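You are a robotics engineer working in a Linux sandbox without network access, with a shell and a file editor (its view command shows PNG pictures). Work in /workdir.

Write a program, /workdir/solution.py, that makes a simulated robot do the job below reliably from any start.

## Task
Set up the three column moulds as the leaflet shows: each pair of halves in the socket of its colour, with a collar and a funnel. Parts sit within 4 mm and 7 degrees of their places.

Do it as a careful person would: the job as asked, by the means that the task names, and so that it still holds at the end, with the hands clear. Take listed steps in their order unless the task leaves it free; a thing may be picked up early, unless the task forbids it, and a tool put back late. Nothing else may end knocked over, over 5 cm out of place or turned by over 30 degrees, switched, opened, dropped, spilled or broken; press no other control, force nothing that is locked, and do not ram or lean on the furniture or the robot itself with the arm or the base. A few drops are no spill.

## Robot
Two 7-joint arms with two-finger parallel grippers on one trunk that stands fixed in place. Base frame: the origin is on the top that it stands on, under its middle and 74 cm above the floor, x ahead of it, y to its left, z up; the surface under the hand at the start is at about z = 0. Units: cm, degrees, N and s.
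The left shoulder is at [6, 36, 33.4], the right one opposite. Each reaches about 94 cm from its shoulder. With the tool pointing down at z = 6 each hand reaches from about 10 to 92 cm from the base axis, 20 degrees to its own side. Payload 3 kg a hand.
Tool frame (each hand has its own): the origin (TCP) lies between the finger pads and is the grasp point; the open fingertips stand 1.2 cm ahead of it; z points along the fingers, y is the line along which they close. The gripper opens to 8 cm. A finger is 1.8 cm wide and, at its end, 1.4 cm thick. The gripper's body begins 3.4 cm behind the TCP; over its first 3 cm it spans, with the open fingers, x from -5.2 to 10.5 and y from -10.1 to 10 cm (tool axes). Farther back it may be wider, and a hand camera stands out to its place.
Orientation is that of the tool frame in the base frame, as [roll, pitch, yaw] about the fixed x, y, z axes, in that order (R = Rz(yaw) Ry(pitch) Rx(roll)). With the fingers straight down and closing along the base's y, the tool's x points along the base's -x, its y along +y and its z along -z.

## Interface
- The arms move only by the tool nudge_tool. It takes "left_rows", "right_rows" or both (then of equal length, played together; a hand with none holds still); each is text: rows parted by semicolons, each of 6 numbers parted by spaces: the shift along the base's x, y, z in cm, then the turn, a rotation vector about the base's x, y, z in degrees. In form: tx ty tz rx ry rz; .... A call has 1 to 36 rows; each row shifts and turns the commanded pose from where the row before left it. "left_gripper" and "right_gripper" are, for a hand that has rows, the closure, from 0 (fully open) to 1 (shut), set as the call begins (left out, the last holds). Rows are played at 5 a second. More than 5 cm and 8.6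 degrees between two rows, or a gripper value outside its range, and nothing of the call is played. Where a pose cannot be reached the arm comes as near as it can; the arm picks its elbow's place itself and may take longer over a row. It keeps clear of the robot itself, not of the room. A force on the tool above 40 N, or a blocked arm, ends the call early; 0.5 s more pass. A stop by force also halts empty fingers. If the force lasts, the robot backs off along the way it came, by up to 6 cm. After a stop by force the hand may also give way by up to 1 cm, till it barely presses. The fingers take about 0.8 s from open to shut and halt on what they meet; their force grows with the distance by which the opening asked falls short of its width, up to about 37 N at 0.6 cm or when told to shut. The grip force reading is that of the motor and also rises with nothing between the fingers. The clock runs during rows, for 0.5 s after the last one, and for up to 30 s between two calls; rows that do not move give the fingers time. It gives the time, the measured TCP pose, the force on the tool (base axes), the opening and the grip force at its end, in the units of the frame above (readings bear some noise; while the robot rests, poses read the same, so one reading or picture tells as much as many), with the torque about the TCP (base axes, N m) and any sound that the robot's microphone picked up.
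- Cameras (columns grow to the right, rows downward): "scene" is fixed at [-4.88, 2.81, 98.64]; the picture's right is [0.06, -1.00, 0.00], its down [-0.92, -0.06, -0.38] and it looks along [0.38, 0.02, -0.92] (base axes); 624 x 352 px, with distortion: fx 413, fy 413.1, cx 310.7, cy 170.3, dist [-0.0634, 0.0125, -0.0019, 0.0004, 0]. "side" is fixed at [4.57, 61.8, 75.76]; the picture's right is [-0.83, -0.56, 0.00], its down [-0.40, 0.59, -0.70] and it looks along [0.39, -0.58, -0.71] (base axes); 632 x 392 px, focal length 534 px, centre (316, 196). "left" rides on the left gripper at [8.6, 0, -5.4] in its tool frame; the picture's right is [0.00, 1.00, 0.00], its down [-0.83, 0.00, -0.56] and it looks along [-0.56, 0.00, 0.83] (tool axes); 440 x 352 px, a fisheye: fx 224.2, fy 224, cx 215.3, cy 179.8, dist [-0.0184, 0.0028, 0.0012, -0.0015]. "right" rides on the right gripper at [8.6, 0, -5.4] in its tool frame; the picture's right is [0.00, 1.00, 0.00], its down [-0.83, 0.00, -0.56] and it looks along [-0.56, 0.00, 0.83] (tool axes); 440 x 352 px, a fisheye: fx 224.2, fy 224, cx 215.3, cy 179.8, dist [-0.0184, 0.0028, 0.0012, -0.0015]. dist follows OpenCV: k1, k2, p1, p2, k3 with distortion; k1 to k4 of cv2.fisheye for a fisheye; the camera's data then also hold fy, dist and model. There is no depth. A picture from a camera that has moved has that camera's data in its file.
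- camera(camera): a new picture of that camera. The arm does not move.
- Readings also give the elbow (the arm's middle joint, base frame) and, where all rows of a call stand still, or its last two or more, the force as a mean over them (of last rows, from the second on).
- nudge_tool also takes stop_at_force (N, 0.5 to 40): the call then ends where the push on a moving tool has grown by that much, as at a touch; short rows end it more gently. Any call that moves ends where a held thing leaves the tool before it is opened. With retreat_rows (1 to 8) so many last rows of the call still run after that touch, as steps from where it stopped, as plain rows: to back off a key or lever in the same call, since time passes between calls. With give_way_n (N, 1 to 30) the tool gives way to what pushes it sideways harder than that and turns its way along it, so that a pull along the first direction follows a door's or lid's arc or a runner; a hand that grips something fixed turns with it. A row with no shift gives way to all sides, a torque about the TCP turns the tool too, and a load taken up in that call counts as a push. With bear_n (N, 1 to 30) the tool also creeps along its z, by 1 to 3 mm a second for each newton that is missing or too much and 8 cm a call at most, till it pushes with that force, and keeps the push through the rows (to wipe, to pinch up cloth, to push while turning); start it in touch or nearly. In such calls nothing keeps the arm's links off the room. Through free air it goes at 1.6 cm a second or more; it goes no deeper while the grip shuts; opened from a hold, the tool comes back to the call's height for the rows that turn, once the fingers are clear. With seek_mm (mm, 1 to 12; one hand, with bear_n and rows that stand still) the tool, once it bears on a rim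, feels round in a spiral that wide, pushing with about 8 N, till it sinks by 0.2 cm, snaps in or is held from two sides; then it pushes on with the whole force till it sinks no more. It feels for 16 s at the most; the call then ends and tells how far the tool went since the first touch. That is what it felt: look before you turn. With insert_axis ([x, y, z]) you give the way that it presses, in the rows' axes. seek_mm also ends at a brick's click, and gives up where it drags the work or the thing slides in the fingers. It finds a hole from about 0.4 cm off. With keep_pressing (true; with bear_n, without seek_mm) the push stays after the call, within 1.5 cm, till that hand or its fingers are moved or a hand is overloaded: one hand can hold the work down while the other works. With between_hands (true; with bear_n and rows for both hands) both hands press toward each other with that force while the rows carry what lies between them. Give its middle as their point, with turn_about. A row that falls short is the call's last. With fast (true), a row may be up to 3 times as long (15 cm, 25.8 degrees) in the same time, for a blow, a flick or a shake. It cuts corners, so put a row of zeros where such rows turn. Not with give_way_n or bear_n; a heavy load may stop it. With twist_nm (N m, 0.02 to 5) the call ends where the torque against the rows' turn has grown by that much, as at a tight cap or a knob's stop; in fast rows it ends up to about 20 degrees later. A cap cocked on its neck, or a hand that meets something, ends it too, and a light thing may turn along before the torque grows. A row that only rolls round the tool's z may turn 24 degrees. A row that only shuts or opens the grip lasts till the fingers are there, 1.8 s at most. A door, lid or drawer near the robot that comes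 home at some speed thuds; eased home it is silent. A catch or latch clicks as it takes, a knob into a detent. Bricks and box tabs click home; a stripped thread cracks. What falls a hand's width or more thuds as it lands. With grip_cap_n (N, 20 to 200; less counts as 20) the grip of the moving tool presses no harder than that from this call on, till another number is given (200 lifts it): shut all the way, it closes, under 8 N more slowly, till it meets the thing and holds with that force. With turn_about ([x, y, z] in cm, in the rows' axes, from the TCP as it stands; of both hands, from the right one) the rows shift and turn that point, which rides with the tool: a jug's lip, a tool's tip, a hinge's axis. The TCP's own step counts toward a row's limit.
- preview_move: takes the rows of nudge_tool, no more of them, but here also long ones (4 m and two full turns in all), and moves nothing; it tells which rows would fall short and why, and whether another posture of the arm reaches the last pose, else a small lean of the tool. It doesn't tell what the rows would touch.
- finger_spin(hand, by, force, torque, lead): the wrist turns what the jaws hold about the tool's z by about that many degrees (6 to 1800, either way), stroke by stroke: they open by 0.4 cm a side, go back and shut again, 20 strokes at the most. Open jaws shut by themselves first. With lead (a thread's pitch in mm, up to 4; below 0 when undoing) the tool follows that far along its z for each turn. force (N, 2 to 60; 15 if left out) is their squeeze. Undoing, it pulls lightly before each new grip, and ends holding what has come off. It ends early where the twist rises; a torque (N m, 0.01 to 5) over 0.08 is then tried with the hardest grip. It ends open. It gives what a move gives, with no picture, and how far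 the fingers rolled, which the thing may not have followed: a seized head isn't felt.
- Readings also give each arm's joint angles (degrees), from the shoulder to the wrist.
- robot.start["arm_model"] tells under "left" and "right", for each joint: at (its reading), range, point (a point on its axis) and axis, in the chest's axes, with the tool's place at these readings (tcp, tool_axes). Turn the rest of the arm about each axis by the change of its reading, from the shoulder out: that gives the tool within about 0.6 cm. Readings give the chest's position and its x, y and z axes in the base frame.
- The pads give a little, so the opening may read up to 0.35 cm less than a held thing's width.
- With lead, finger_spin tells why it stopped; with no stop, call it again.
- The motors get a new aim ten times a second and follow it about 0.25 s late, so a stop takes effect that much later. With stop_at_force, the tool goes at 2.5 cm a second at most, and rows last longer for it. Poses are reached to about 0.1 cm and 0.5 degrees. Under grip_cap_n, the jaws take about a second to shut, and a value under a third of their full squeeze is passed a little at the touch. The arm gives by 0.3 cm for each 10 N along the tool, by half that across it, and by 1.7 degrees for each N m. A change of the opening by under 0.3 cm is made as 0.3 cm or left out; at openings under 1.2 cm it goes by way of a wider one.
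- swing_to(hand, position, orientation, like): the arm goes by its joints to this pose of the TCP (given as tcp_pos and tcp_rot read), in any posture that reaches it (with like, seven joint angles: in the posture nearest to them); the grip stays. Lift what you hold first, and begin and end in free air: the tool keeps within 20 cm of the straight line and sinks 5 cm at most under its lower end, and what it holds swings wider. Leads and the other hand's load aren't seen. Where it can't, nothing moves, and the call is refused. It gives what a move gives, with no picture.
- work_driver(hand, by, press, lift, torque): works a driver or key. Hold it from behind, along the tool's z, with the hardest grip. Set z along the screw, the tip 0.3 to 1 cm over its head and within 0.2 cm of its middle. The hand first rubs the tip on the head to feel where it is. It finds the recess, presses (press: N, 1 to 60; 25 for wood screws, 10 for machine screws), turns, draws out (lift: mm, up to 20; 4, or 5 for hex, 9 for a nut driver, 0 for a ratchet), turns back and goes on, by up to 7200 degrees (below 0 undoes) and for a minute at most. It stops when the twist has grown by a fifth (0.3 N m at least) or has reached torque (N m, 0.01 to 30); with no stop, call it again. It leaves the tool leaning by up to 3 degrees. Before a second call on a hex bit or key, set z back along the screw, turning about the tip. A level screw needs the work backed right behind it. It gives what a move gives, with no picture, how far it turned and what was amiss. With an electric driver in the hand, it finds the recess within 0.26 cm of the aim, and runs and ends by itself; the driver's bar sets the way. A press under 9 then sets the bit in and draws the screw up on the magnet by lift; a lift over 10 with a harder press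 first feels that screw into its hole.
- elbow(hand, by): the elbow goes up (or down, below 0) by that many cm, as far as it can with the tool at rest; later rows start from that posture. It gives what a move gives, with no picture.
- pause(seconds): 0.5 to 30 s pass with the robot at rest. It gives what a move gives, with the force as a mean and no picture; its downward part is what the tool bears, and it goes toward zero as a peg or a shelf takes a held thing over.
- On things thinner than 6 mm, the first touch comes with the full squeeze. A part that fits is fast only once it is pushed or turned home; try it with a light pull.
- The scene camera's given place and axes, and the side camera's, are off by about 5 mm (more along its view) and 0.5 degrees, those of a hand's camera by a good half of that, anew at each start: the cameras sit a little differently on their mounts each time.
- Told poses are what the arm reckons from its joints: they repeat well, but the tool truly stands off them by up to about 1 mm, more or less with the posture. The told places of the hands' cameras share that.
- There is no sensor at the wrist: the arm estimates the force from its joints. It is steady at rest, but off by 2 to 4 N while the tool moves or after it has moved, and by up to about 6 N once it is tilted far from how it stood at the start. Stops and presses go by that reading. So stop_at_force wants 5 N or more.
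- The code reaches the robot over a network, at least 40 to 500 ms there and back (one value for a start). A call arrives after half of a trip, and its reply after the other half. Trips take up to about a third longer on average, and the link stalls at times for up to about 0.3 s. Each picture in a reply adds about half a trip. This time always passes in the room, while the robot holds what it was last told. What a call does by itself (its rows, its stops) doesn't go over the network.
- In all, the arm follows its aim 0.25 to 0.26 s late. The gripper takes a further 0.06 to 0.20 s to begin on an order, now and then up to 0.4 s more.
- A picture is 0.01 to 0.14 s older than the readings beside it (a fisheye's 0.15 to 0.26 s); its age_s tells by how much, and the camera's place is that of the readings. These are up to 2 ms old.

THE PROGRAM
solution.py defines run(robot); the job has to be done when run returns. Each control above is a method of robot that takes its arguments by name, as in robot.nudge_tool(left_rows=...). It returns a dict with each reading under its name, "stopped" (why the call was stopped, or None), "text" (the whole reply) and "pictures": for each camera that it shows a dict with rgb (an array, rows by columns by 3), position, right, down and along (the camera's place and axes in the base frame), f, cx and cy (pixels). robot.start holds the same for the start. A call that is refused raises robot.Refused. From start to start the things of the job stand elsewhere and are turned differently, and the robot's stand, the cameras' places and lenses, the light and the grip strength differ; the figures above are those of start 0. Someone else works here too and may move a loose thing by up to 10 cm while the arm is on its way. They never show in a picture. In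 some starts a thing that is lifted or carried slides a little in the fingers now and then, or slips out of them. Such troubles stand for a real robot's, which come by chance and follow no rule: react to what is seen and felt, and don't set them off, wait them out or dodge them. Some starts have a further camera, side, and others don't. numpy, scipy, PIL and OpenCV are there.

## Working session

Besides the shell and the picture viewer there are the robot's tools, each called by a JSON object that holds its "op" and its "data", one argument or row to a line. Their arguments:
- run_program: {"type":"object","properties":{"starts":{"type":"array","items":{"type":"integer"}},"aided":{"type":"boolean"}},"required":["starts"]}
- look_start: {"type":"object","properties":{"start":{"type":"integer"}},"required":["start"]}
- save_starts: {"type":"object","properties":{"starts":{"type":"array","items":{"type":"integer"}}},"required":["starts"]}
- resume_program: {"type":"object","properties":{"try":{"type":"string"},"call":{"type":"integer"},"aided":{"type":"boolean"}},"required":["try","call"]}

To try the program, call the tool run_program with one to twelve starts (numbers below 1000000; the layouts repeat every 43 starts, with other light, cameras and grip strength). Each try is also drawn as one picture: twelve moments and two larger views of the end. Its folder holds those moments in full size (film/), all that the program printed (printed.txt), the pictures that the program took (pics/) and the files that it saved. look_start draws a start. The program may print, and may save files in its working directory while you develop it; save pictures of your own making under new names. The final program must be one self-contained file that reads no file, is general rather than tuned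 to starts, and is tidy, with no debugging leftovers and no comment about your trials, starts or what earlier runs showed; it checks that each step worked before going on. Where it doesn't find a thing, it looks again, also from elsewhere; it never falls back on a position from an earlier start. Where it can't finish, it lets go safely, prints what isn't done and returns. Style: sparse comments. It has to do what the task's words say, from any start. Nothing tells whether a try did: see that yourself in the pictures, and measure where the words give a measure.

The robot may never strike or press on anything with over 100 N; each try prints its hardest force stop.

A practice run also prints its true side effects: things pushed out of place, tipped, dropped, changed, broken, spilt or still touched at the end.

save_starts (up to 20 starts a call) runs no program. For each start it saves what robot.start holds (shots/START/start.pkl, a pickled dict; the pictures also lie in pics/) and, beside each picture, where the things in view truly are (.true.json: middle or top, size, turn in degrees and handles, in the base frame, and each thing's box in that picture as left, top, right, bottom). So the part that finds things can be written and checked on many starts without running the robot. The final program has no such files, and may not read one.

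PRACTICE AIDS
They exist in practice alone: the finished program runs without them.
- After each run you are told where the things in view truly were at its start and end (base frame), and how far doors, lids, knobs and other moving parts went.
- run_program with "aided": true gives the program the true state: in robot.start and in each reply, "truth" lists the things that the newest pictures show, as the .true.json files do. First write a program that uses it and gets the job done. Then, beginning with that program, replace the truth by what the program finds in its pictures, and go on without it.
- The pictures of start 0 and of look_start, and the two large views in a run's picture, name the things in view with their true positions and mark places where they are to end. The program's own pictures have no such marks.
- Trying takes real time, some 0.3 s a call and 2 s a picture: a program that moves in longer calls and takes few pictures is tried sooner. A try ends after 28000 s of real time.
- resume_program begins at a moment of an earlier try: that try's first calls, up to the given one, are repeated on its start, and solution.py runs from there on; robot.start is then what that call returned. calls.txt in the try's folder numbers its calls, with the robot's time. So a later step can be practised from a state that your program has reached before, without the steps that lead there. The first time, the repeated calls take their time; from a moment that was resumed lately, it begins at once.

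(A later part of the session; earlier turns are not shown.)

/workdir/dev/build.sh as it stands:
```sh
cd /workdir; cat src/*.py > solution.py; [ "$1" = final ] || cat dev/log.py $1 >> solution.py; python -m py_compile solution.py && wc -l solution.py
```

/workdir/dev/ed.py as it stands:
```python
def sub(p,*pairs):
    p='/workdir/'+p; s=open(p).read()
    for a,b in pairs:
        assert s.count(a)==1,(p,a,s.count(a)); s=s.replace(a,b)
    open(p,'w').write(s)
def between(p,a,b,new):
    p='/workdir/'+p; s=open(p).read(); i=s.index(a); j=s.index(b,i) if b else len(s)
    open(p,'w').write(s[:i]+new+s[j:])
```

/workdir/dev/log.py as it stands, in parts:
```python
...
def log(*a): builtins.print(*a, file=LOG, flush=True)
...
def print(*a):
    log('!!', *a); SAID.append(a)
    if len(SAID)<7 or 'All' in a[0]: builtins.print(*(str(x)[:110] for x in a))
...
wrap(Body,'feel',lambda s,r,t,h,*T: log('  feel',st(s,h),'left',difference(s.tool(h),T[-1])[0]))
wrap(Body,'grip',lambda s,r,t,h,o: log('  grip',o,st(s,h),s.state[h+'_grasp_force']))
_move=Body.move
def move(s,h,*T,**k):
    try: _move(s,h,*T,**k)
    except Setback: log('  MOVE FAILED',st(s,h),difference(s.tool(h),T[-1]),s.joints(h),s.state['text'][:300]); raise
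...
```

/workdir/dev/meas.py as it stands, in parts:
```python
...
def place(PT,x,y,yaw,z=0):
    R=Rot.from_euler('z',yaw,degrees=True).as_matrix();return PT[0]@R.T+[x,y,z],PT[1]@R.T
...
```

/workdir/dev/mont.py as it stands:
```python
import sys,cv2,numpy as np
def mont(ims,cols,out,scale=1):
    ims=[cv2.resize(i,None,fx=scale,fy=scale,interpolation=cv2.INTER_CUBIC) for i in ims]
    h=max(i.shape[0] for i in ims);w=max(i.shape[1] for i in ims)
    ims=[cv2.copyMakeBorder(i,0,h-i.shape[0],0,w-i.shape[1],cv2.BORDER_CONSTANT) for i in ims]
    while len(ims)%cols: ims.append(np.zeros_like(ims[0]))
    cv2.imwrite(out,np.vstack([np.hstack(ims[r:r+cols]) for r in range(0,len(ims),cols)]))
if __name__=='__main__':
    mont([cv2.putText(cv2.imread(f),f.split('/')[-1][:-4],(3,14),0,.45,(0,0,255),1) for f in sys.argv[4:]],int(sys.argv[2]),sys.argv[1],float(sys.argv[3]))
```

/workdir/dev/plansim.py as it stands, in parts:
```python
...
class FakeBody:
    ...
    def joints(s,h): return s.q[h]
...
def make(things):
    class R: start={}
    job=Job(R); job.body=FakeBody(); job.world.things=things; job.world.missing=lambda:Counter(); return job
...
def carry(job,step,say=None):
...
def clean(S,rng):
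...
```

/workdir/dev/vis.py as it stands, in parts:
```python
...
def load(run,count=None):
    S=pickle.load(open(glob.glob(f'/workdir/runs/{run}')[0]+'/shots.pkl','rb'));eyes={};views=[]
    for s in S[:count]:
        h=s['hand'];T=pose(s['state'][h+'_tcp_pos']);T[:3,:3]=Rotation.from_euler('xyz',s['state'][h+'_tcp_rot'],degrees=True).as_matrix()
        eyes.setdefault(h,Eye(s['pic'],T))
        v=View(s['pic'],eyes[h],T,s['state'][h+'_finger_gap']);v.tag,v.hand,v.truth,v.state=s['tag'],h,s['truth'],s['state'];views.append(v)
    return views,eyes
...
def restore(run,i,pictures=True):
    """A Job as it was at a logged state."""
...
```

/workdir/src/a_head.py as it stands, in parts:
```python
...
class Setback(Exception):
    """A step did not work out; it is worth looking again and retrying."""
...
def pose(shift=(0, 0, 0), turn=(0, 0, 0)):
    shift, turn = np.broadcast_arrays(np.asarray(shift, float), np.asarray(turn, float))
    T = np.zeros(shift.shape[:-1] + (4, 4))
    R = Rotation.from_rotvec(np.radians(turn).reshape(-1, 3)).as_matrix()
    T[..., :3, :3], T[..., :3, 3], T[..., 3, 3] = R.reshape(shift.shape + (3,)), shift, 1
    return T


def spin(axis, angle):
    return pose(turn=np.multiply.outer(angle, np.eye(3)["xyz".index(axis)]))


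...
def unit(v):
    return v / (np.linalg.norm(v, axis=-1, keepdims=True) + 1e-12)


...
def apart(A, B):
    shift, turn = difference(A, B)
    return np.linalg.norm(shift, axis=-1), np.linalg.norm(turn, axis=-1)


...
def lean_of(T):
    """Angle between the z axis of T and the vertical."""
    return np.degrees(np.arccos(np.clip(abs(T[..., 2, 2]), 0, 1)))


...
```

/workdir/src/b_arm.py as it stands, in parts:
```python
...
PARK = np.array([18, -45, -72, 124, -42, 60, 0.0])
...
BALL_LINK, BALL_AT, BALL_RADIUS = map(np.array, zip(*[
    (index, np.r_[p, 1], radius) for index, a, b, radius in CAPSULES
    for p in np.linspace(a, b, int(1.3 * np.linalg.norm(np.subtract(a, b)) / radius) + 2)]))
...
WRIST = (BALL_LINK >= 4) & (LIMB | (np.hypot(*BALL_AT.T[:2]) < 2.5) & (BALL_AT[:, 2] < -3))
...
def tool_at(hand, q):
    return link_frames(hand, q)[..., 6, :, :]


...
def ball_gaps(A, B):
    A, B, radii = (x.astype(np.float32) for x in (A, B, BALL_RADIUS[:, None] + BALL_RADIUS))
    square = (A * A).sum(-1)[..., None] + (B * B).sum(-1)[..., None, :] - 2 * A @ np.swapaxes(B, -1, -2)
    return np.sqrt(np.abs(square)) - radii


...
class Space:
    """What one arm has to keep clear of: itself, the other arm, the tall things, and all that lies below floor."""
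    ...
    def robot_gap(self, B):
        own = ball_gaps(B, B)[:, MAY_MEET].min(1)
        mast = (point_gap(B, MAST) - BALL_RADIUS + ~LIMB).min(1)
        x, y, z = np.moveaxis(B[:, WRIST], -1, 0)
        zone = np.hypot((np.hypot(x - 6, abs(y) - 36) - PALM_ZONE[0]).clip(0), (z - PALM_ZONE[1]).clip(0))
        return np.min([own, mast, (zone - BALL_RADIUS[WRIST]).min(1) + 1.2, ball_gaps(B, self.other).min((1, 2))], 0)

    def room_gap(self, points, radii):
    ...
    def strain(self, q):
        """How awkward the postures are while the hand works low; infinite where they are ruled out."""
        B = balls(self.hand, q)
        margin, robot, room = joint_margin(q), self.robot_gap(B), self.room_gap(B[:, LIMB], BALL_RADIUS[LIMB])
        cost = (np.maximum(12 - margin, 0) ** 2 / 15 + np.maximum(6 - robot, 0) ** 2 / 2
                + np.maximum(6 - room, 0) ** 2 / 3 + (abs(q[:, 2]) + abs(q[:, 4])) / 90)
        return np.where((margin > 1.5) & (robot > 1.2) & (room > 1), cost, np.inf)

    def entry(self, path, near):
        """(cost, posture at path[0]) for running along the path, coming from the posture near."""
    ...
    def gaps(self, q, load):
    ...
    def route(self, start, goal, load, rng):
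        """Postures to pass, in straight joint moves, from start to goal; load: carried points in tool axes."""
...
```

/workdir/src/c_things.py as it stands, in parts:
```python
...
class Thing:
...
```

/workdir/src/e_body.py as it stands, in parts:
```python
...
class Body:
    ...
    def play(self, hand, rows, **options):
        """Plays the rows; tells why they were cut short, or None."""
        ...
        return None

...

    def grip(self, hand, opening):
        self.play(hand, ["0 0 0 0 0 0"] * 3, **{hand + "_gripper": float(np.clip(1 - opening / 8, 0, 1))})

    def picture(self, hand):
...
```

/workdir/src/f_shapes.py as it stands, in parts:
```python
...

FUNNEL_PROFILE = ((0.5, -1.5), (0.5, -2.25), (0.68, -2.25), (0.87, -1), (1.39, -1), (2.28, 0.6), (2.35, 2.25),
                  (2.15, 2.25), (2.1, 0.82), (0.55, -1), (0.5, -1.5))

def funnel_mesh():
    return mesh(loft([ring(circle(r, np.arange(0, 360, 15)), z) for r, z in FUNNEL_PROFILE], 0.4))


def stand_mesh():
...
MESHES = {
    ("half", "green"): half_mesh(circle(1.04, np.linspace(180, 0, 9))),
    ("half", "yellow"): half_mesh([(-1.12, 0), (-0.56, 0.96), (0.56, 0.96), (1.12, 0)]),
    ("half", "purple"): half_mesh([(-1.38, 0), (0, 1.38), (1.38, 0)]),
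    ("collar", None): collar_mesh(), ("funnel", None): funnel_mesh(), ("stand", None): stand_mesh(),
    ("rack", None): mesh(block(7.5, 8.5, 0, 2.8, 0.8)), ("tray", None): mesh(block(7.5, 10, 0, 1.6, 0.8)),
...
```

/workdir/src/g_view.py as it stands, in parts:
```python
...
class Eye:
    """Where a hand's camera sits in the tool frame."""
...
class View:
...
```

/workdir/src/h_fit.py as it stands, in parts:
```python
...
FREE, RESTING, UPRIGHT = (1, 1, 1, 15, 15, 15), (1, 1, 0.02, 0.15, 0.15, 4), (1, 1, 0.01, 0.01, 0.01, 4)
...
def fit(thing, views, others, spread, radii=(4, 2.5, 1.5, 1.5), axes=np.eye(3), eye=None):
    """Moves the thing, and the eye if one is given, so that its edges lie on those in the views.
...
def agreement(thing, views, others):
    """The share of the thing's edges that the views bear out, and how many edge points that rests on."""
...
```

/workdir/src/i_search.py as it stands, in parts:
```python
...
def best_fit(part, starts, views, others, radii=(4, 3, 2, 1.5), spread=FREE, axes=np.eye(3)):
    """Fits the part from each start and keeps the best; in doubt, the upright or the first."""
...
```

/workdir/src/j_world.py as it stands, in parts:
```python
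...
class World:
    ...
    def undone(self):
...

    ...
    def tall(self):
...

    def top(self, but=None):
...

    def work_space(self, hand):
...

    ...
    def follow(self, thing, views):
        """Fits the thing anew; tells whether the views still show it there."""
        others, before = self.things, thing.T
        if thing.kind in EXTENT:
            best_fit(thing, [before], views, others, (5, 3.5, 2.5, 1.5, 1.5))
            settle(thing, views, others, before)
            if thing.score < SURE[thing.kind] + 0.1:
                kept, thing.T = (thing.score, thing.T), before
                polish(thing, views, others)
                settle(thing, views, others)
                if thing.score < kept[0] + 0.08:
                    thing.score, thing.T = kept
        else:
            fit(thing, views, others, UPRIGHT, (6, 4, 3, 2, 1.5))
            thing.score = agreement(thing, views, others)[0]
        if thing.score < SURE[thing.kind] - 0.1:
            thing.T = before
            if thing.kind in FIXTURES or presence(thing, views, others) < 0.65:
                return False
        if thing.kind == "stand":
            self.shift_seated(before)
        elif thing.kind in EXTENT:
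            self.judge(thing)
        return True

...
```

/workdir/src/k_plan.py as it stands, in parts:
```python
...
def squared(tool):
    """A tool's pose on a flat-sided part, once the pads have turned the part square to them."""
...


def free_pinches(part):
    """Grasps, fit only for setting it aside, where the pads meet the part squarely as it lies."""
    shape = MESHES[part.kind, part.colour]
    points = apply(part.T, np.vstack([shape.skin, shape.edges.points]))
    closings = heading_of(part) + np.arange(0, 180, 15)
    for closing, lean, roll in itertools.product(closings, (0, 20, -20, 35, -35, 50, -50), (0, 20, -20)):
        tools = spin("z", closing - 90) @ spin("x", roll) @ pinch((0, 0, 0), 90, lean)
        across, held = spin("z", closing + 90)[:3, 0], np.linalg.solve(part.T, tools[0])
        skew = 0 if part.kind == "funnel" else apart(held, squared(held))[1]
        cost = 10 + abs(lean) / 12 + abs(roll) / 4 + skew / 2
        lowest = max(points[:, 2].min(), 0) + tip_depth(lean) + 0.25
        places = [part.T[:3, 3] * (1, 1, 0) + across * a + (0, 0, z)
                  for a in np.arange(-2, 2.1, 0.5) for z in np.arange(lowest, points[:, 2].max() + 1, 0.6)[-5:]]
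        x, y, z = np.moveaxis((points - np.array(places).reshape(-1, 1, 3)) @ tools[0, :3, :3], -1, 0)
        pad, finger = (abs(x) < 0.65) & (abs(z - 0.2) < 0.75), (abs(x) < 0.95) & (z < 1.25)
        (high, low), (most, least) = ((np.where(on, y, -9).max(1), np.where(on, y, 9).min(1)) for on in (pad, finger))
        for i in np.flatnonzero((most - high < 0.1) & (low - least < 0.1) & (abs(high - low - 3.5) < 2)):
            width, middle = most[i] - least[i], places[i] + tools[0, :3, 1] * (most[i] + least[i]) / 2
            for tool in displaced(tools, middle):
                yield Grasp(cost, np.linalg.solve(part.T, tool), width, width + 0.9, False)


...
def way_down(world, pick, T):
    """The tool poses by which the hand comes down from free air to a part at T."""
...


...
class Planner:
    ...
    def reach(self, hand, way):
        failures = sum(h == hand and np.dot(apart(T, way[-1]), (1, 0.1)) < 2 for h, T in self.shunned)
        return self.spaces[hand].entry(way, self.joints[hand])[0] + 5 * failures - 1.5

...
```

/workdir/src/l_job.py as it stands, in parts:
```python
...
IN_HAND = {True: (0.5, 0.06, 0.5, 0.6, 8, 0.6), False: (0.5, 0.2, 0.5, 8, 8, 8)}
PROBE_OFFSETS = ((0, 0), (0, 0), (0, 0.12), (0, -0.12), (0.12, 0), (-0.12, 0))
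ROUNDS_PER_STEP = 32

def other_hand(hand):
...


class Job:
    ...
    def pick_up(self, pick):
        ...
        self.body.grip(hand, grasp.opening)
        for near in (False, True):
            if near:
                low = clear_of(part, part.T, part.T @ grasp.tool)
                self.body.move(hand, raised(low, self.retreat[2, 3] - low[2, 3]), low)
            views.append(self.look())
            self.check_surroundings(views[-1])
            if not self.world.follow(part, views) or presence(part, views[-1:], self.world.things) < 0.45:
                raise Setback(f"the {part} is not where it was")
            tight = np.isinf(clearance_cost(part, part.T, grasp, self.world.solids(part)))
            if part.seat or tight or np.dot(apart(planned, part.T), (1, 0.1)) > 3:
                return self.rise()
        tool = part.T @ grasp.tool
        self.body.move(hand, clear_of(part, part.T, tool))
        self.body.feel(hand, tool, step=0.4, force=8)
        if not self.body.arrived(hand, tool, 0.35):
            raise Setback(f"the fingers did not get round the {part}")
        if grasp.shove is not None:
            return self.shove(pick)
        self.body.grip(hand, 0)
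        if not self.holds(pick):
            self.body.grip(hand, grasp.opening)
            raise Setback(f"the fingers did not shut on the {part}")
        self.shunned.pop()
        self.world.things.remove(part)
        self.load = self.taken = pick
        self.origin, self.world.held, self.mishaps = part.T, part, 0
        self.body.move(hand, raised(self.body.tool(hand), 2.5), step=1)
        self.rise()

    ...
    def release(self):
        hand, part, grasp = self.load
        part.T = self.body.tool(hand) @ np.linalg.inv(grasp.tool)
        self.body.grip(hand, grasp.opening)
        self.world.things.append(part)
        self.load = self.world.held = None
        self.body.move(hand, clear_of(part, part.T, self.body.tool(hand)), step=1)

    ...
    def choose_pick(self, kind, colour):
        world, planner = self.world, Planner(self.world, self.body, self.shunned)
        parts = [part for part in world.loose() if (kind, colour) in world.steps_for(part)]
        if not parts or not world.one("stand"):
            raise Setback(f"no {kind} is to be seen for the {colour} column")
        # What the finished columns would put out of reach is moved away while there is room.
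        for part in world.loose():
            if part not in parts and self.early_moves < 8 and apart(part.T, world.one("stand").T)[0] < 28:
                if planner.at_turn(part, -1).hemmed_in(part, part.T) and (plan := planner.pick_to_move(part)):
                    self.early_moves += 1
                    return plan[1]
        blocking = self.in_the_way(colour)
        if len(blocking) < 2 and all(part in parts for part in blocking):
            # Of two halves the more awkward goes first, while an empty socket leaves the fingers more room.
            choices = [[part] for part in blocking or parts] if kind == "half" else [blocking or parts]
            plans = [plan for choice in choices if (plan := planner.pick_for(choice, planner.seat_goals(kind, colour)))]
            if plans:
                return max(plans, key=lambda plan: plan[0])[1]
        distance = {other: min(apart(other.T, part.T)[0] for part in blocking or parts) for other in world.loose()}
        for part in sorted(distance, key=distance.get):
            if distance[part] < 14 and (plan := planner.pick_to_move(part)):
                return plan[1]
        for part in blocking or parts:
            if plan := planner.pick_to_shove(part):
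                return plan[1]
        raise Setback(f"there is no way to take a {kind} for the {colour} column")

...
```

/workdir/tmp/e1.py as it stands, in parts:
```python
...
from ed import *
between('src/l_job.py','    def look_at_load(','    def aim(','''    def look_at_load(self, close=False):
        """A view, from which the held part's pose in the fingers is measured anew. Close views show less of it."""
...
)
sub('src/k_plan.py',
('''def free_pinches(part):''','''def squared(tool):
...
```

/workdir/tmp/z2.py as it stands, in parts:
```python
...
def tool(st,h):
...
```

View /workdir/tmp/a.png

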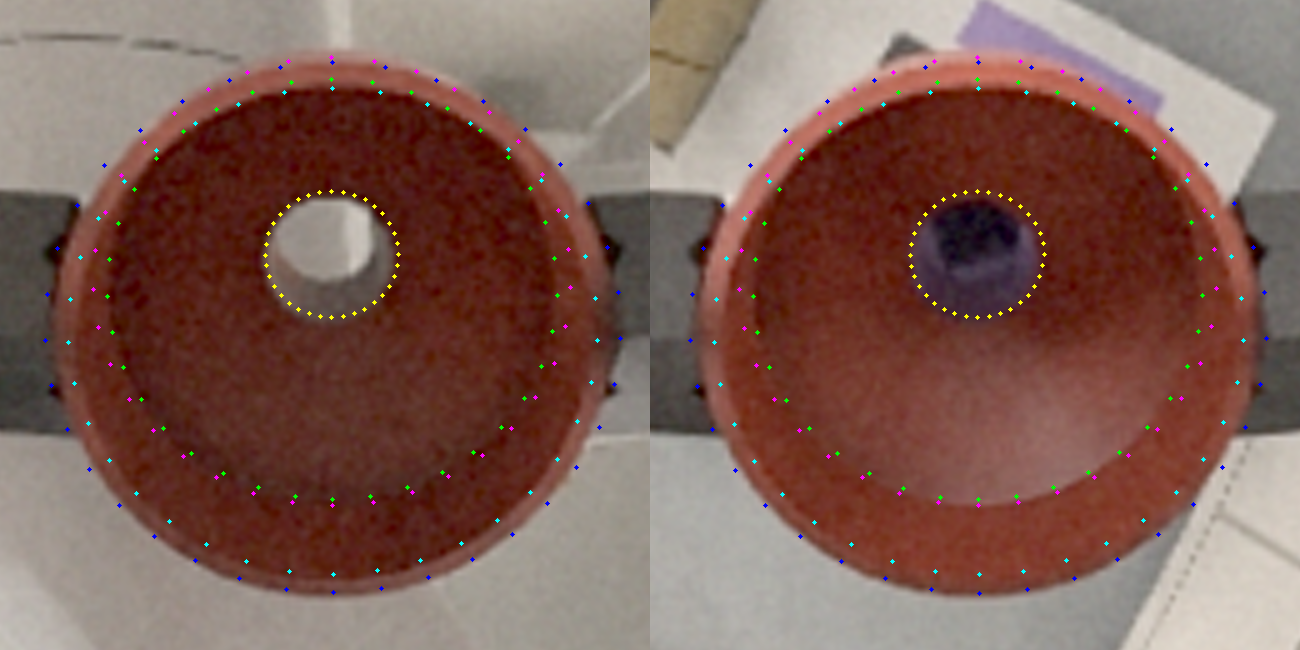

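```bash
cd /workdir; cat >> dev/vis.py <<'E'

def one_view(s,eyes):
    h=s['hand'];T=pose(s['state'][h+'_tcp_pos']);T[:3,:3]=Rotation.from_euler('xyz',s['state'][h+'_tcp_rot'],degrees=True).as_matrix()
    e=Eye(s['pic'],T); e.T=eyes[h]; v=View(s['pic'],e,T,s['state'][h+'_finger_gap']); v.truth=s['truth']; return v
E
cat > tmp/t5.py <<'E'
import sys; exec(open('dev/vis.py').read())
old=MESHES['funnel',None]
FUNNEL_PROFILE=((0.8,-1.02),(0.5,-2.25),(0.68,-2.25),(0.87,-1),(1.39,-1),(2.28,0.6),(2.35,2.25),(2.15,2.25),(2.15,0.75),(0.66,-1),(0.8,-1.02))
new=funnel_mesh()
for run in sorted(glob.glob('runs/02[02]_*')+glob.glob('runs/014_*')+glob.glob('runs/018_*')):
    try: SS=pickle.load(open(run+'/states.pkl','rb')); P=pickle.load(open(run+'/shots.pkl','rb'))
    except Exception: continue
    for S in SS:
        if S['name']!='choose_goal' or S['load'][1][0]!='funnel' or S['shot']>=len(P): continue
        s=P[S['shot']]
        if not s['tag'].startswith('look_at_load'): continue
        v=one_view(s,S['eyes']); tool=S['load'][2][1]; part=Thing('funnel',None,None); exp=v.tool@np.linalg.inv(tool)
        tr=[t for t in v.truth if t['name'].endswith('funnel')]
        if not tr: continue
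        t=min(tr,key=lambda t:np.linalg.norm(t['centre']-exp[:3,3])); cam=np.linalg.solve(exp,v.camera)[:3,3]
        o=f"{run[5:]:14} off-axis {np.degrees(np.arccos(unit(cam)[2])):4.0f} gap {s['state'][s['hand']+'_finger_gap']:.2f} true {t['tilt']:3}"
        for m in (old,new):
            MESHES['funnel',None]=m
            best_fit(part,[v.tool@spin('y',sw)@np.linalg.inv(tool) for sw in (0,9,-9)],[v],[],(8,6,4,3,2,1.5),IN_HAND[True],v.tool[:3,:3])
            o+=f" | tilt {lean_of(part.T):4.1f} d {np.linalg.norm(part.T[:3,3]-t['centre']):.2f} s{part.score:.2f}"
        print(o)
E
python tmp/t5.py | sort -k3,3n
```

```text
018_start12    off-axis    4 gap 4.44 true  11 | tilt  0.5 d 0.31 s0.74 | tilt  8.1 d 0.10 s0.60
022_start141   off-axis    8 gap 4.52 true   9 | tilt  0.3 d 0.29 s0.60 | tilt  5.9 d 0.05 s0.57
022_start141   off-axis   12 gap 4.52 true   8 | tilt  2.3 d 0.30 s0.75 | tilt  5.1 d 0.21 s0.64
020_start121   off-axis   41 gap 4.35 true   0 | tilt  0.2 d 0.20 s0.62 | tilt  0.1 d 0.21 s0.61
020_start92    off-axis   42 gap 4.52 true   1 | tilt  0.5 d 0.15 s0.53 | tilt  0.5 d 0.15 s0.53
020_start101   off-axis   43 gap 4.52 true   1 | tilt  0.5 d 0.11 s0.64 | tilt  0.5 d 0.12 s0.63
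020_start121   off-axis   43 gap 4.33 true   0 | tilt  0.3 d 0.10 s0.63 | tilt  0.3 d 0.13 s0.62
018_start15    off-axis   48 gap 4.37 true   0 | tilt  0.4 d 0.08 s0.62 | tilt  0.4 d 0.08 s0.60
018_start41    off-axis   49 gap 4.38 true   0 | tilt  0.3 d 0.06 s0.60 | tilt  0.2 d 0.06 s0.60
020_start104   off-axis   49 gap 4.45 true   0 | tilt  0.4 d 0.16 s0.67 | tilt  0.4 d 0.16 s0.66
020_start104   off-axis   49 gap 4.52 true   0 | tilt  0.2 d 0.12 s0.64 | tilt  0.4 d 0.11 s0.63
020_start92    off-axis   49 gap 4.44 true   1 | tilt  0.2 d 0.09 s0.54 | tilt  0.2 d 0.09 s0.53
018_start41    off-axis   50 gap 4.49 true   0 | tilt  0.2 d 0.05 s0.60 | tilt  0.3 d 0.05 s0.59
020_start104   off-axis   50 gap 4.52 true   0 | tilt  0.1 d 0.14 s0.66 | tilt  0.1 d 0.14 s0.65
020_start121   off-axis   50 gap 4.22 true   2 | tilt  2.2 d 0.05 s0.57 | tilt  2.2 d 0.05 s0.56
020_start121   off-axis   50 gap 4.35 true   0 | tilt  0.4 d 0.11 s0.56 | tilt  0.5 d 0.13 s0.55
020_start121   off-axis   50 gap 4.37 true   0 | tilt  0.8 d 0.07 s0.57 | tilt  0.7 d 0.07 s0.57
022_start131   off-axis   50 gap 4.29 true   0 | tilt  0.3 d 0.03 s0.61 | tilt  0.3 d 0.03 s0.62
022_start131   off-axis   50 gap 4.46 true   0 | tilt  0.4 d 0.08 s0.61 | tilt  0.3 d 0.08 s0.61
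022_start131   off-axis   50 gap 4.48 true   0 | tilt  1.0 d 0.13 s0.58 | tilt  0.9 d 0.14 s0.58
022_start132   off-axis   50 gap 4.27 true   0 | tilt  1.3 d 0.04 s0.58 | tilt  1.3 d 0.04 s0.58
022_start134   off-axis   50 gap 4.43 true   0 | tilt  0.4 d 0.07 s0.60 | tilt  0.1 d 0.07 s0.62
014_start5     off-axis   51 gap 4.38 true   1 | tilt  0.2 d 0.12 s0.58 | tilt  0.2 d 0.13 s0.58
018_start19    off-axis   51 gap 4.29 true   0 | tilt  1.7 d 0.12 s0.56 | tilt  1.7 d 0.13 s0.56
018_start22    off-axis   51 gap 4.30 true   0 | tilt  0.4 d 0.07 s0.62 | tilt  0.8 d 0.09 s0.60
018_start22    off-axis   51 gap 4.34 true   1 | tilt  0.7 d 0.06 s0.60 | tilt  0.7 d 0.06 s0.59
018_start35    off-axis   51 gap 4.52 true   0 | tilt  0.2 d 0.13 s0.61 | tilt  0.1 d 0.13 s0.61
018_start41    off-axis   51 gap 4.43 true   0 | tilt  0.1 d 0.09 s0.65 | tilt  0.2 d 0.09 s0.64
020_start121   off-axis   51 gap 4.24 true   0 | tilt  1.3 d 0.13 s0.60 | tilt  1.3 d 0.13 s0.59
020_start121   off-axis   51 gap 4.41 true   0 | tilt  0.3 d 0.08 s0.61 | tilt  0.3 d 0.08 s0.60
020_start92    off-axis   51 gap 4.52 true   0 | tilt  0.2 d 0.09 s0.56 | tilt  0.1 d 0.08 s0.56
020_start98    off-axis   51 gap 4.30 true   0 | tilt  0.3 d 0.13 s0.60 | tilt  0.2 d 0.13 s0.59
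020_start98    off-axis   51 gap 4.42 true   1 | tilt  0.7 d 0.08 s0.58 | tilt  0.6 d 0.08 s0.59
022_start132   off-axis   51 gap 4.25 true   0 | tilt  1.2 d 0.02 s0.55 | tilt  1.3 d 0.02 s0.55
022_start132   off-axis   51 gap 4.44 true   1 | tilt  0.1 d 0.10 s0.62 | tilt  0.1 d 0.10 s0.61
022_start133   off-axis   51 gap 4.29 true   0 | tilt  0.2 d 0.07 s0.61 | tilt  0.1 d 0.08 s0.61
022_start133   off-axis   51 gap 4.51 true   1 | tilt  0.3 d 0.19 s0.56 | tilt  0.2 d 0.19 s0.55
022_start134   off-axis   51 gap 4.50 true   0 | tilt  0.3 d 0.09 s0.58 | tilt  0.1 d 0.11 s0.59
022_start141   off-axis   51 gap 4.34 true   0 | tilt  0.1 d 0.10 s0.60 | tilt  0.1 d 0.11 s0.59
022_start141   off-axis   51 gap 4.34 true   0 | tilt  0.4 d 0.11 s0.63 | tilt  0.3 d 0.12 s0.62
022_start164   off-axis   51 gap 4.52 true   0 | tilt  0.1 d 0.06 s0.58 | tilt  0.1 d 0.06 s0.58
014_start26    off-axis   52 gap 4.30 true   0 | tilt  1.3 d 0.10 s0.49 | tilt  1.3 d 0.10 s0.48
014_start26    off-axis   52 gap 4.35 true   0 | tilt  1.9 d 0.02 s0.55 | tilt  1.9 d 0.02 s0.54
018_start12    off-axis   52 gap 4.37 true   0 | tilt  0.1 d 0.06 s0.63 | tilt  0.1 d 0.06 s0.63
018_start12    off-axis   52 gap 4.51 true   0 | tilt  0.2 d 0.07 s0.60 | tilt  0.2 d 0.06 s0.59
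018_start12    off-axis   52 gap 4.51 true   1 | tilt  0.5 d 0.07 s0.60 | tilt  0.4 d 0.07 s0.60
018_start22    off-axis   52 gap 4.44 true   2 | tilt  1.0 d 0.11 s0.58 | tilt  1.2 d 0.12 s0.57
018_start32    off-axis   52 gap 4.38 true   0 | tilt  0.1 d 0.07 s0.65 | tilt  0.0 d 0.07 s0.65
018_start32    off-axis   52 gap 4.58 true   0 | tilt  0.1 d 0.07 s0.59 | tilt  0.1 d 0.07 s0.59
018_start35    off-axis   52 gap 4.49 true   0 | tilt  0.0 d 0.09 s0.69 | tilt  0.1 d 0.09 s0.69
020_start101   off-axis   52 gap 4.42 true   1 | tilt  0.2 d 0.12 s0.66 | tilt  0.3 d 0.13 s0.66
020_start121   off-axis   52 gap 4.35 true   2 | tilt  0.3 d 0.14 s0.61 | tilt  0.3 d 0.14 s0.61
020_start96    off-axis   52 gap 4.49 true   1 | tilt  0.3 d 0.04 s0.64 | tilt  0.3 d 0.04 s0.65
014_start12    off-axis   53 gap 4.40 true   0 | tilt  0.2 d 0.11 s0.64 | tilt  0.1 d 0.11 s0.62
014_start12    off-axis   53 gap 4.48 true   1 | tilt  0.1 d 0.14 s0.59 | tilt  0.1 d 0.14 s0.59
014_start12    off-axis   53 gap 4.51 true   0 | tilt  0.1 d 0.10 s0.65 | tilt  0.0 d 0.10 s0.65
014_start12    off-axis   53 gap 4.51 true   0 | tilt  0.7 d 0.13 s0.58 | tilt  0.7 d 0.13 s0.57
014_start26    off-axis   53 gap 4.30 true   2 | tilt  0.2 d 0.08 s0.54 | tilt  0.2 d 0.08 s0.53
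014_start5     off-axis   53 gap 4.30 true   2 | tilt  1.5 d 0.12 s0.59 | tilt  1.5 d 0.12 s0.58
018_start19    off-axis   53 gap 4.21 true   2 | tilt  1.4 d 0.05 s0.60 | tilt  0.0 d 0.04 s0.58
020_start121   off-axis   53 gap 4.30 true   1 | tilt  0.2 d 0.20 s0.55 | tilt  0.1 d 0.20 s0.55
020_start121   off-axis   53 gap 4.41 true   2 | tilt  0.3 d 0.18 s0.53 | tilt  0.3 d 0.17 s0.51
018_start15    off-axis   57 gap 4.51 true   1 | tilt  0.6 d 0.15 s0.66 | tilt  0.6 d 0.15 s0.66
022_start164   off-axis   60 gap 4.36 true   0 | tilt  0.1 d 0.05 s0.64 | tilt  0.1 d 0.05 s0.64
020_start96    off-axis   62 gap 4.49 true   1 | tilt  0.4 d 0.06 s0.59 | tilt  0.4 d 0.06 s0.59
014_start5     off-axis   68 gap 4.23 true   1 | tilt  0.2 d 0.13 s0.56 | tilt  0.2 d 0.13 s0.56
018_start32    off-axis   68 gap 4.58 true   0 | tilt  0.6 d 0.09 s0.56 | tilt  0.6 d 0.09 s0.56
018_start15    off-axis   69 gap 4.51 true   0 | tilt  0.3 d 0.11 s0.61 | tilt  0.3 d 0.11 s0.61
020_start101   off-axis   69 gap 4.52 true   0 | tilt  0.2 d 0.10 s0.63 | tilt  0.2 d 0.10 s0.63
020_start121   off-axis   69 gap 4.30 true   1 | tilt  0.2 d 0.13 s0.60 | tilt  0.2 d 0.13 s0.60
020_start121   off-axis   69 gap 4.39 true   1 | tilt  0.3 d 0.06 s0.60 | tilt  0.3 d 0.06 s0.60
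022_start164   off-axis   69 gap 4.53 true   1 | tilt  0.2 d 0.02 s0.65 | tilt  0.2 d 0.02 s0.65
018_start19    off-axis   70 gap 4.41 true   1 | tilt  0.3 d 0.08 s0.62 | tilt  0.3 d 0.08 s0.62
022_start134   off-axis   70 gap 4.40 true   1 | tilt  0.5 d 0.10 s0.64 | tilt  0.5 d 0.10 s0.64
020_start96    off-axis   71 gap 4.51 true   1 | tilt  0.3 d 0.16 s0.66 | tilt  0.3 d 0.16 s0.66
018_start35    off-axis   72 gap 4.36 true   0 | tilt  0.5 d 0.16 s0.70 | tilt  0.5 d 0.16 s0.70
022_start133   off-axis   80 gap 4.47 true   1 | tilt  0.5 d 0.15 s0.61 | tilt  0.5 d 0.15 s0.61
018_start15    off-axis   88 gap 4.51 true  58 | tilt 89.0 d 0.46 s0.29 | tilt 89.0 d 0.46 s0.29
018_start15    off-axis   89 gap 4.51 true  58 | tilt 88.5 d 0.42 s0.31 | tilt 88.5 d 0.42 s0.31
022_start133   off-axis  100 gap 4.36 true  62 | tilt 64.3 d 0.15 s0.61 | tilt 64.3 d 0.15 s0.61
022_start133   off-axis  100 gap 4.38 true   2 | tilt  0.2 d 0.16 s0.50 | tilt  0.2 d 0.16 s0.50
022_start133   off-axis  100 gap 4.38 true   3 | tilt  0.4 d 0.13 s0.50 | tilt  0.4 d 0.13 s0.50
014_start26    off-axis  101 gap 4.40 true   4 | tilt  0.4 d 0.11 s0.52 | tilt  0.4 d 0.11 s0.52
018_start15    off-axis  101 gap 4.37 true  88 | tilt 87.7 d 0.13 s0.62 | tilt 87.7 d 0.13 s0.62
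014_start26    off-axis  104 gap 4.50 true  66 | tilt 68.3 d 0.24 s0.38 | tilt 68.3 d 0.24 s0.38
018_start12    off-axis  107 gap 4.55 true  90 | tilt 87.7 d 0.27 s0.53 | tilt 87.7 d 0.27 s0.53
018_start19    off-axis  113 gap 4.41 true  88 | tilt 85.8 d 0.21 s0.49 | tilt 85.8 d 0.21 s0.49
018_start32    off-axis  117 gap 4.60 true  90 | tilt 88.0 d 0.17 s0.57 | tilt 88.0 d 0.17 s0.57
014_start26    off-axis  118 gap 4.46 true  64 | tilt 63.3 d 0.35 s0.37 | tilt 63.3 d 0.35 s0.37
014_start26    off-axis  119 gap 4.45 true  64 | tilt 62.9 d 0.43 s0.40 | tilt 62.9 d 0.43 s0.40
020_start101   off-axis  119 gap 4.55 true  63 | tilt 61.4 d 0.15 s0.46 | tilt 61.4 d 0.15 s0.46
```

```bash
cd /workdir; cat > tmp/e2.py <<'E'
import sys; sys.path.insert(0,'dev')
from ed import *
between('src/f_shapes.py','FUNNEL_PROFILE =','\n\n\ndef funnel_mesh','''FUNNEL_PROFILE = ((0.8, -1.02), (0.5, -2.25), (0.68, -2.25), (0.87, -1), (1.39, -1), (2.28, 0.6), (2.35, 2.25),
                  (2.15, 2.25), (2.15, 0.75), (0.66, -1), (0.8, -1.02))''')
sub('src/e_body.py',('''    def grip(self, hand, opening):
        self.play(hand, ["0 0 0 0 0 0"] * 3, **{hand + "_gripper": float(np.clip(1 - opening / 8, 0, 1))})
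''','''    def grip(self, hand, opening, **options):
        self.play(hand, ["0 0 0 0 0 0"] * 3, **{hand + "_gripper": float(np.clip(1 - opening / 8, 0, 1))}, **options)
'''))
sub('src/b_arm.py',('''        return np.min([own, mast, (zone - BALL_RADIUS[WRIST]).min(1) + 1.2, ball_gaps(B, self.other).min((1, 2))], 0)
''','''        other = ball_gaps(B, self.other).min((1, 2)) - 1.5
        return np.min([own, mast, (zone - BALL_RADIUS[WRIST]).min(1) + 1.2, other], 0)
'''))
sub('src/j_world.py',('''        else:
            fit(thing, views, others, UPRIGHT, (6, 4, 3, 2, 1.5))
''','''        elif agreement(thing, views, others)[1] < 45:
            return True
        else:
            fit(thing, views, others, UPRIGHT, (6, 4, 3, 2, 1.5))
'''),('"""Fits the thing anew; tells whether the views still show it there."""','"""Fits the thing anew; tells whether the views, as far as they show its place, still show it there."""'))
sub('src/k_plan.py',
('''        failures = sum(h == hand and np.dot(apart(T, way[-1]), (1, 0.1)) < 2 for h, T in self.shunned)
''','''        failures = sum(h == hand and apart(T, way[-1])[0] < 2 and np.abs(T * way[-1])[:3, 1:3].sum(0).min() > 0.93
                       for h, T in self.shunned)
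'''.replace('np.abs(T * way[-1])[:3, 1:3].sum(0).min()','np.abs(np.diag(T.T @ way[-1])[1:3]).min()')),
('''        skew = 0 if part.kind == "funnel" else apart(held, squared(held))[1]
''','''        skew = np.degrees(np.arcsin(abs(held[2, 1]))) if part.kind == "funnel" else apart(held, squared(held))[1]
'''))
sub('src/l_job.py',
('ROUNDS_PER_STEP = 32','GRIP_FORCE = {"half": 200, "collar": 200, "funnel": 22}\nROUNDS_PER_STEP = 40'),
('self.body.grip(hand, 0)','self.body.grip(hand, 0, grip_cap_n=GRIP_FORCE[part.kind])'),
('''< 0.45:
                raise Setback(f"the {part} is not where it was")''','''< 0.45:
                self.world.things.remove(part)
                raise Setback(f"the {part} is not where it was")'''),
('''        self.load = self.world.held = None
        self.body.move(hand, clear_of''','''        self.load, self.world.held, self.mishaps = None, None, 0
        self.body.move(hand, clear_of'''),
('''        if len(blocking) < 2 and all(part in parts for part in blocking):
''','''        # After three failed tries in a row, the part is first moved to a handier place.
        if len(blocking) < 2 and all(part in parts for part in blocking) and self.mishaps % 4 < 3:
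'''))
sub('dev/log.py',("lambda s,r,t,h,o: log('  grip'","lambda s,r,t,h,o: log('  grip'"))
E
sed -i '$d' tmp/e2.py; python tmp/e2.py; sh dev/build.sh; cat tmp/p5.py; cat dev/plansim.py
```

```text
2029 solution.py
import sys; sys.path.insert(0,'dev')
from plansim import *
for S in map(int,sys.argv[1:]):
    th=clean(S,np.random.default_rng(S)); job=make(th); say=[]; t=time.time()
    try:
        while job.world.undone() and len(say)<18: carry(job,job.world.undone()[0],say)
    except Setback as e: say.append('!! '+str(e))
    odd=[s for s in say if '[' in s or '!!' in s or 'w1.' in s]
    print(S,len(say),f'{time.time()-t:.0f}s',odd[:4],flush=True)
import sys,os; sys.path.insert(0,'/workdir/dev')
from vis import *
def layout(S):
    seen={}
    for f in glob.glob(f'/workdir/shots/{S}/pics/*.true.json'):
        d=json.load(open(f)); d=d if isinstance(d,list) else d.get('things',d)
        for t in d: seen[(t['name'],tuple(np.round(t['centre'],0)))]=t
    th=from_truth(seen.values())
    return th
class FakeBody:
    def __init__(s): s.q={h:PARK for h in HANDS}; s.rng=np.random.default_rng(0)
    def joints(s,h): return s.q[h]
    def swing(s,h,goal,space,load=()):
        if not any(space.route(s.q[h],goal,load,s.rng) for _ in range(3)): raise Setback('no route')
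        s.q[h]=goal
def spots(self,near):
    return self._free(near)
def make(things):
    class R: start={}
    job=Job(R); job.body=FakeBody(); job.world.things=things; job.world.missing=lambda:Counter(); return job
import vis
class AllTable:
    likeness={'table':np.ones((4,4),np.float32)}
    def project(s,p): return np.ones((len(p),2))
_bv=vis.best_views
vis.best_views=lambda views,*a:[AllTable()] if not views else _bv(views,*a)
def carry(job,step,say=None):
    t=time.time(); pick=job.choose_pick(*step); w=job.world
    if not isinstance(pick,Pick): raise Setback('push')
    job.go_over(pick,pick.part.T); job.shunned.pop()
    if pick.grasp.shove is not None:
        pick.part.T=displaced(pick.part.T,pick.grasp.shove); say.append(f'SHOVE {pick.grasp.shove} {time.time()-t:.0f}s'); return
    w.things.remove(pick.part); job.load,job.origin,w.held=pick,pick.part.T,pick.part
    pick.part.T=raised(pick.part.T,job.retreat[2,3]-(pick.part.T@pick.grasp.tool)[2,3])
    goal=job.choose_goal(step); job.go_over(pick,goal.T); goal.seat and job.shunned.pop()
    if say is not None: say.append(f"{pick.hand[0]} {pick.part} w{pick.grasp.width:.1f} c{pick.grasp.cost:.0f} lean{lean_of(job.origin@pick.grasp.tool):.0f}->{goal.seat or np.round(goal.T[:3,3])} {time.time()-t:.0f}s")
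    pick.part.T,pick.part.seat=goal.T,goal.seat; w.things.append(pick.part); job.load=w.held=None
    return goal.seat

def clean(S,rng):
    th=layout(S); out=[]
    for t in th:
        if t.kind=='leaflet': t.T=t.T.copy()
        if any(o.kind==t.kind and np.linalg.norm(o.T[:3,3]-t.T[:3,3])<1.2 for o in out): continue
        out.append(t)
    def add(kind,c,yaw): x=Thing(kind,None,pose((*c,0),(0,0,yaw))); x.tilt=0; out.append(x)
    if not any(t.kind=='rack' for t in out):
        P=np.array([t.T[:2,3] for t in out if t.kind=='half' and abs(t.T[2,3]-6.3)<.1]); add('rack',(P.min(0)+P.max(0))/2,90)
    if not any(t.kind=='tray' for t in out):
        L=[t for t in out if t.kind in('collar','funnel') and t.tilt<1 and abs(t.T[2,3]-(2.4 if t.kind=='collar' else 2.6))<.05]
        yaw=np.median([yaw_of(t.T)%180 for t in L]); R=spin('z',yaw-90)[:2,:2]
        P=np.array([R.T@t.T[:2,3]+(0,-3.6 if t.kind=='collar' else 3.8) for t in L]); add('tray',R@((P[:,0].min()+P[:,0].max())/2,np.median(P[:,1])),yaw)
    if not any(t.kind=='leaflet' for t in out): add('leaflet',(53.5,3),-89)
    for t in out:
        if t.tilt>15 and t.kind=='funnel':
            for k in range(50):
                t.T=pose(t.T[:3,3])@spin('z',rng.uniform(0,360))@spin('x',t.tilt)
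                if point_gap(apply(t.T,MESHES['funnel',None].skin),solids_of(o for o in out if o is not t)).min()>.05: break
        if t.tilt>15 and t.kind=='collar':
            T0=t.T; tray=[o for o in out if o.kind=='tray'][0]; d=t.T[:3,3]-tray.T[:3,3]; d=tray.T[:3,:3].T@d
            d=tray.T[:3,:3]@(np.sign(d)*(np.array([1,0,0]) if abs(d[0])-7.5>abs(d[1])-10 else np.array([0,1,0])))
            t.T=displaced(T0,(0,0,0),np.cross((0,0,1),d)*t.tilt)
    return out
```

```bash
cd /workdir; export OMP_NUM_THREADS=1 OPENBLAS_NUM_THREADS=1; (timeout 560 python tmp/p5.py $(seq 0 2 42) > tmp/pa.txt 2>&1 & timeout 560 python tmp/p5.py $(seq 1 2 41) > tmp/pb.txt 2>&1; wait); cat tmp/pa.txt tmp/pb.txt | sort -n | awk '$2!=12 || length($0)>20' | cut -c1-230; cat tmp/pa.txt tmp/pb.txt | wc -l
```

```text
5 14 100s ['l collar w0.5 c5 lean0->[ 36. -12.   1.] 4s', 'l funnel w4.6 c12 lean20->[ 34. -12.   2.] 87s']
6 1 7s ['!! no route']
9 12 21s ['r purple half w1.6 c7 lean10->purple 3s']
10 14 60s ['l funnel w4.7 c2 lean20->[ 42. -38.   2.] 18s', 'r green half w4.0 c12 lean20->[18. 12.  6.] 13s']
11 13 26s ['l collar w0.5 c5 lean0->[28.  6.  1.] 7s']
12 13 25s ['r funnel w4.7 c14 lean50->[ 44. -42.   2.] 10s']
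15 13 157s ['l funnel w4.6 c12 lean20->[ 36. -32.   2.] 132s']
18 13 40s ['r collar w0.5 c5 lean0->[34.  4.  1.] 5s']
19 13 115s ['l funnel w4.6 c12 lean20->[ 36. -42.   2.] 100s']
21 13 14s ['l collar w0.5 c5 lean0->[ 36. -12.   1.] 3s']
22 13 68s ['r green half w4.0 c2 lean0->[20.  2.  6.] 14s']
23 12 15s ['r yellow half w1.6 c6 lean0->yellow 3s']
30 13 24s ['r collar w0.5 c5 lean0->[32.  4.  1.] 3s']
32 1 7s ['!! no route']
34 12 21s ['r purple half w1.6 c7 lean10->purple 3s']
42 12 19s ['r yellow half w1.8 c6 lean10->yellow 2s']
37
```

```bash
cd /workdir; cat > tmp/t6.py <<'E'
import sys; sys.path.insert(0,'dev')
from plansim import *
def swing(s,h,goal,space,load=()):
    t=time.time(); r=[bool(space.route(s.q[h],goal,load,s.rng)) for _ in range(1)]
    if not r[0]:
        r+=[bool(space.route(s.q[h],goal,load,s.rng)) for _ in range(7)]
        print(h,s.q[h].round(),goal.round(),space.gaps(np.array([s.q[h],goal]),load),tool_at(h,np.array([s.q[h],goal]))[:,:3,3],space.floor,r,time.time()-t)
        pickle.dump((h,s.q[h],goal,space.other,space.tall,space.floor,load),open(f'tmp/route{S}.pkl','wb'))
    s.q[h]=goal
FakeBody.swing=swing
for S in map(int,sys.argv[1:]):
    th=clean(S,np.random.default_rng(S)); job=make(th); say=[]
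    for _ in range(3): carry(job,job.world.undone()[0],say)
    print(S,say)
E
export OMP_NUM_THREADS=1; python tmp/t6.py 6 32 & python tmp/p5.py $(for i in $(seq 0 42); do cat tmp/pa.txt tmp/pb.txt | grep -q "^$i " || echo $i; done) | cut -c1-200; wait; grep -B6 -A1 "no clear" runs/022_start134/log.txt | cut -c1-170
```

```text
right [ 18. -45. -72. 124. -42.  60.   0.] [-145.  -79.  -89.   64.  -71.   94.  -79.] [[18.63 18.02 50.    9.  ]
 [ 4.38 12.08 19.25  9.  ]] [[ 29.11 -85.41  38.11]
 [ 22.8   36.1   25.19]] 11.799999999999999 [False, False, False, False, False, False, False, False] 9.967539310455322
right [-145.  -79.  -89.   64.  -71.   94.  -79.] [ -24.   23.  109.  137.  -25.   64. -170.] [[ 4.38  2.7  19.25  9.  ]
 [ 4.26  2.7  37.16  9.  ]] [[22.8  36.1  25.19]
 [12.02  7.35 25.19]] 11.799999999999999 [False, False, False, False, False, False, False, False] 7.999685525894165
6 ['r green half w4.0 c4 lean10->green 23s', 'r green half w4.0 c2 lean0->green 7s', 'r yellow half w4.0 c3 lean10->yellow 3s']
right [ 18. -45. -72. 124. -42.  60.   0.] [-145.  -79.  -89.   64.  -71.   94.  -79.] [[18.63 18.02 50.    9.  ]
 [ 4.38 12.08 19.25  9.  ]] [[ 29.11 -85.41  38.11]
 [ 22.8   36.1   25.19]] 11.799999999999999 [False, False, False, False, False, False, False, False] 10.143310308456421
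right [-145.  -79.  -89.   64.  -71.   94.  -79.] [  53.  -19.   26.  148.    8.   59. -194.] [[ 4.38  2.7  19.25  9.  ]
 [ 4.38  2.7  14.83  9.  ]] [[22.8  36.1  25.19]
 [13.31  1.34 25.19]] 11.799999999999999 [False, False, False, False, False, False, False, False] 7.419036149978638
32 ['r green half w4.0 c4 lean10->green 22s', 'r green half w4.0 c3 lean0->green 3s', 'r yellow half w4.0 c3 lean10->yellow 3s']
31 12 16s []
33 12 14s []
35 14 45s ['r collar w4.3 c3 lean12->[ 44. -30.   1.] 7s', 'r green half w4.0 c12 lean20->[40. 42.  6.] 12s']
37 12 15s []
39 12 18s []
41 12 28s []
  shot 113 put_down<work t725.3 left [28.47, 0.8, 17.7] gap 5.74
  shot 114 put_down<work t727.7 left [28.39, 0.81, 22.1] gap 5.74
    follow 2  stand [28.47  0.82 -0.  ] yaw 16.3 tilt 0.0 s0.92  ERR [0.07 0.02 0.  ] y0.3 true tilt 0
    follow 2  funnel [28.39  0.71 13.2 ] yaw 18.0 tilt 0.0 s0.61 yellow ERR [-0.11 -0.09 -0.  ] y0.0 true tilt 0
state 24
PICK ('funnel', 'purple') right funnel [ 25.59 -40.35   1.39] yaw -95.9 tilt 61.3 s0.78  w 4.65 at [0.  0.  1.7] lean 50.0 15.0 0.3s
!! Setback: no clear way for the right arm
state 25
```

```bash
cd /workdir; cat > tmp/t7.py <<'E'
import sys; sys.path.insert(0,'dev')
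from plansim import *
job,_,S=restore('022_start134',24,False)
pick=job.choose_pick(*S['args']); way=way_down(job.world,pick,pick.part.T)
c,q=job.world.work_space(pick.hand).entry(way,job.body.joints(pick.hand)); print(pick.hand,c,q,job.body.joints(pick.hand),job.body.joints(other_hand(pick.hand)))
space=Space(pick.hand,PARK,job.world.tall(),job.world.top())
print(space.gaps(np.array([job.body.joints(pick.hand),q]),()))
for _ in range(4): t=time.time(); print(space.route(job.body.joints(pick.hand),q,(),job.body.rng),time.time()-t)
E
python tmp/t7.py; python - <<'E'
import sys; sys.path.insert(0,'/workdir/dev')
from ed import *
sub('src/b_arm.py',('''        return np.where((margin > 1.5) & (robot > 1.2) & (room > 1), cost, np.inf)''','''        return np.where((margin > 1.5) & (robot > 1.2) & (room > 1) & (abs(q[:, 0]) < 115), cost, np.inf)'''))
E
python tmp/t7.py; OMP_NUM_THREADS=1 python tmp/p5.py 6 32 | cut -c1-200
```

```text
right 11.775406571394168 [ -80.01  -89.09   66.    167.71   57.32  106.31 -171.69] [ 17.9 -45.4 -71.9 124.2 -42.4  60.    0.1] [ 50.3 -12.4   7.4 150.6   3.   42.1  41.2]
[[18.63 14.36 49.8   9.  ]
 [ 3.86  4.05  6.29  9.  ]]
None 0.8607566356658936
None 0.8456718921661377
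None 0.8919785022735596
None 1.035041332244873
right 11.697889655670528 [-80.01 -89.09  66.   167.71  57.32 106.31   8.31] [ 17.9 -45.4 -71.9 124.2 -42.4  60.    0.1] [ 50.3 -12.4   7.4 150.6   3.   42.1  41.2]
[[18.63 14.36 49.8   9.  ]
 [ 3.86  4.05  6.29  9.  ]]
None 0.8539376258850098
None 0.8673863410949707
None 0.8575928211212158
None 1.0275444984436035
6 13 33s ['l collar w0.5 c5 lean0->[ 34. -36.   1.] 4s']
32 12 20s []
```

```bash
cd /workdir; python - <<'E'
import sys; sys.path.insert(0,'/workdir/dev')
from ed import *
sub('src/b_arm.py',('''(abs(q[:, 2]) + abs(q[:, 4])) / 90)''','''np.maximum(abs(q[:, 1]) - 60, 0) / 8
                + (abs(q[:, 2]) + abs(q[:, 4])) / 90)'''))
E
grep -n -A9 "def strain" src/b_arm.py; sh dev/build.sh; rm -f runs/00*/shots.pkl runs/01[0-3]*/shots.pkl; df -h /workdir | tail -1
```

```text
147:    def strain(self, q):
148-        """How awkward the postures are while the hand works low; infinite where they are ruled out."""
149-        B = balls(self.hand, q)
150-        margin, robot, room = joint_margin(q), self.robot_gap(B), self.room_gap(B[:, LIMB], BALL_RADIUS[LIMB])
151-        cost = (np.maximum(12 - margin, 0) ** 2 / 15 + np.maximum(6 - robot, 0) ** 2 / 2
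152-                + np.maximum(6 - room, 0) ** 2 / 3 + np.maximum(abs(q[:, 1]) - 60, 0) / 8
153-                + (abs(q[:, 2]) + abs(q[:, 4])) / 90)
154-        return np.where((margin > 1.5) & (robot > 1.2) & (room > 1) & (abs(q[:, 0]) < 115), cost, np.inf)
155-
156-    def entry(self, path, near):
2030 solution.py
/dev/vda        252G  5.4G   76G   7% /
```

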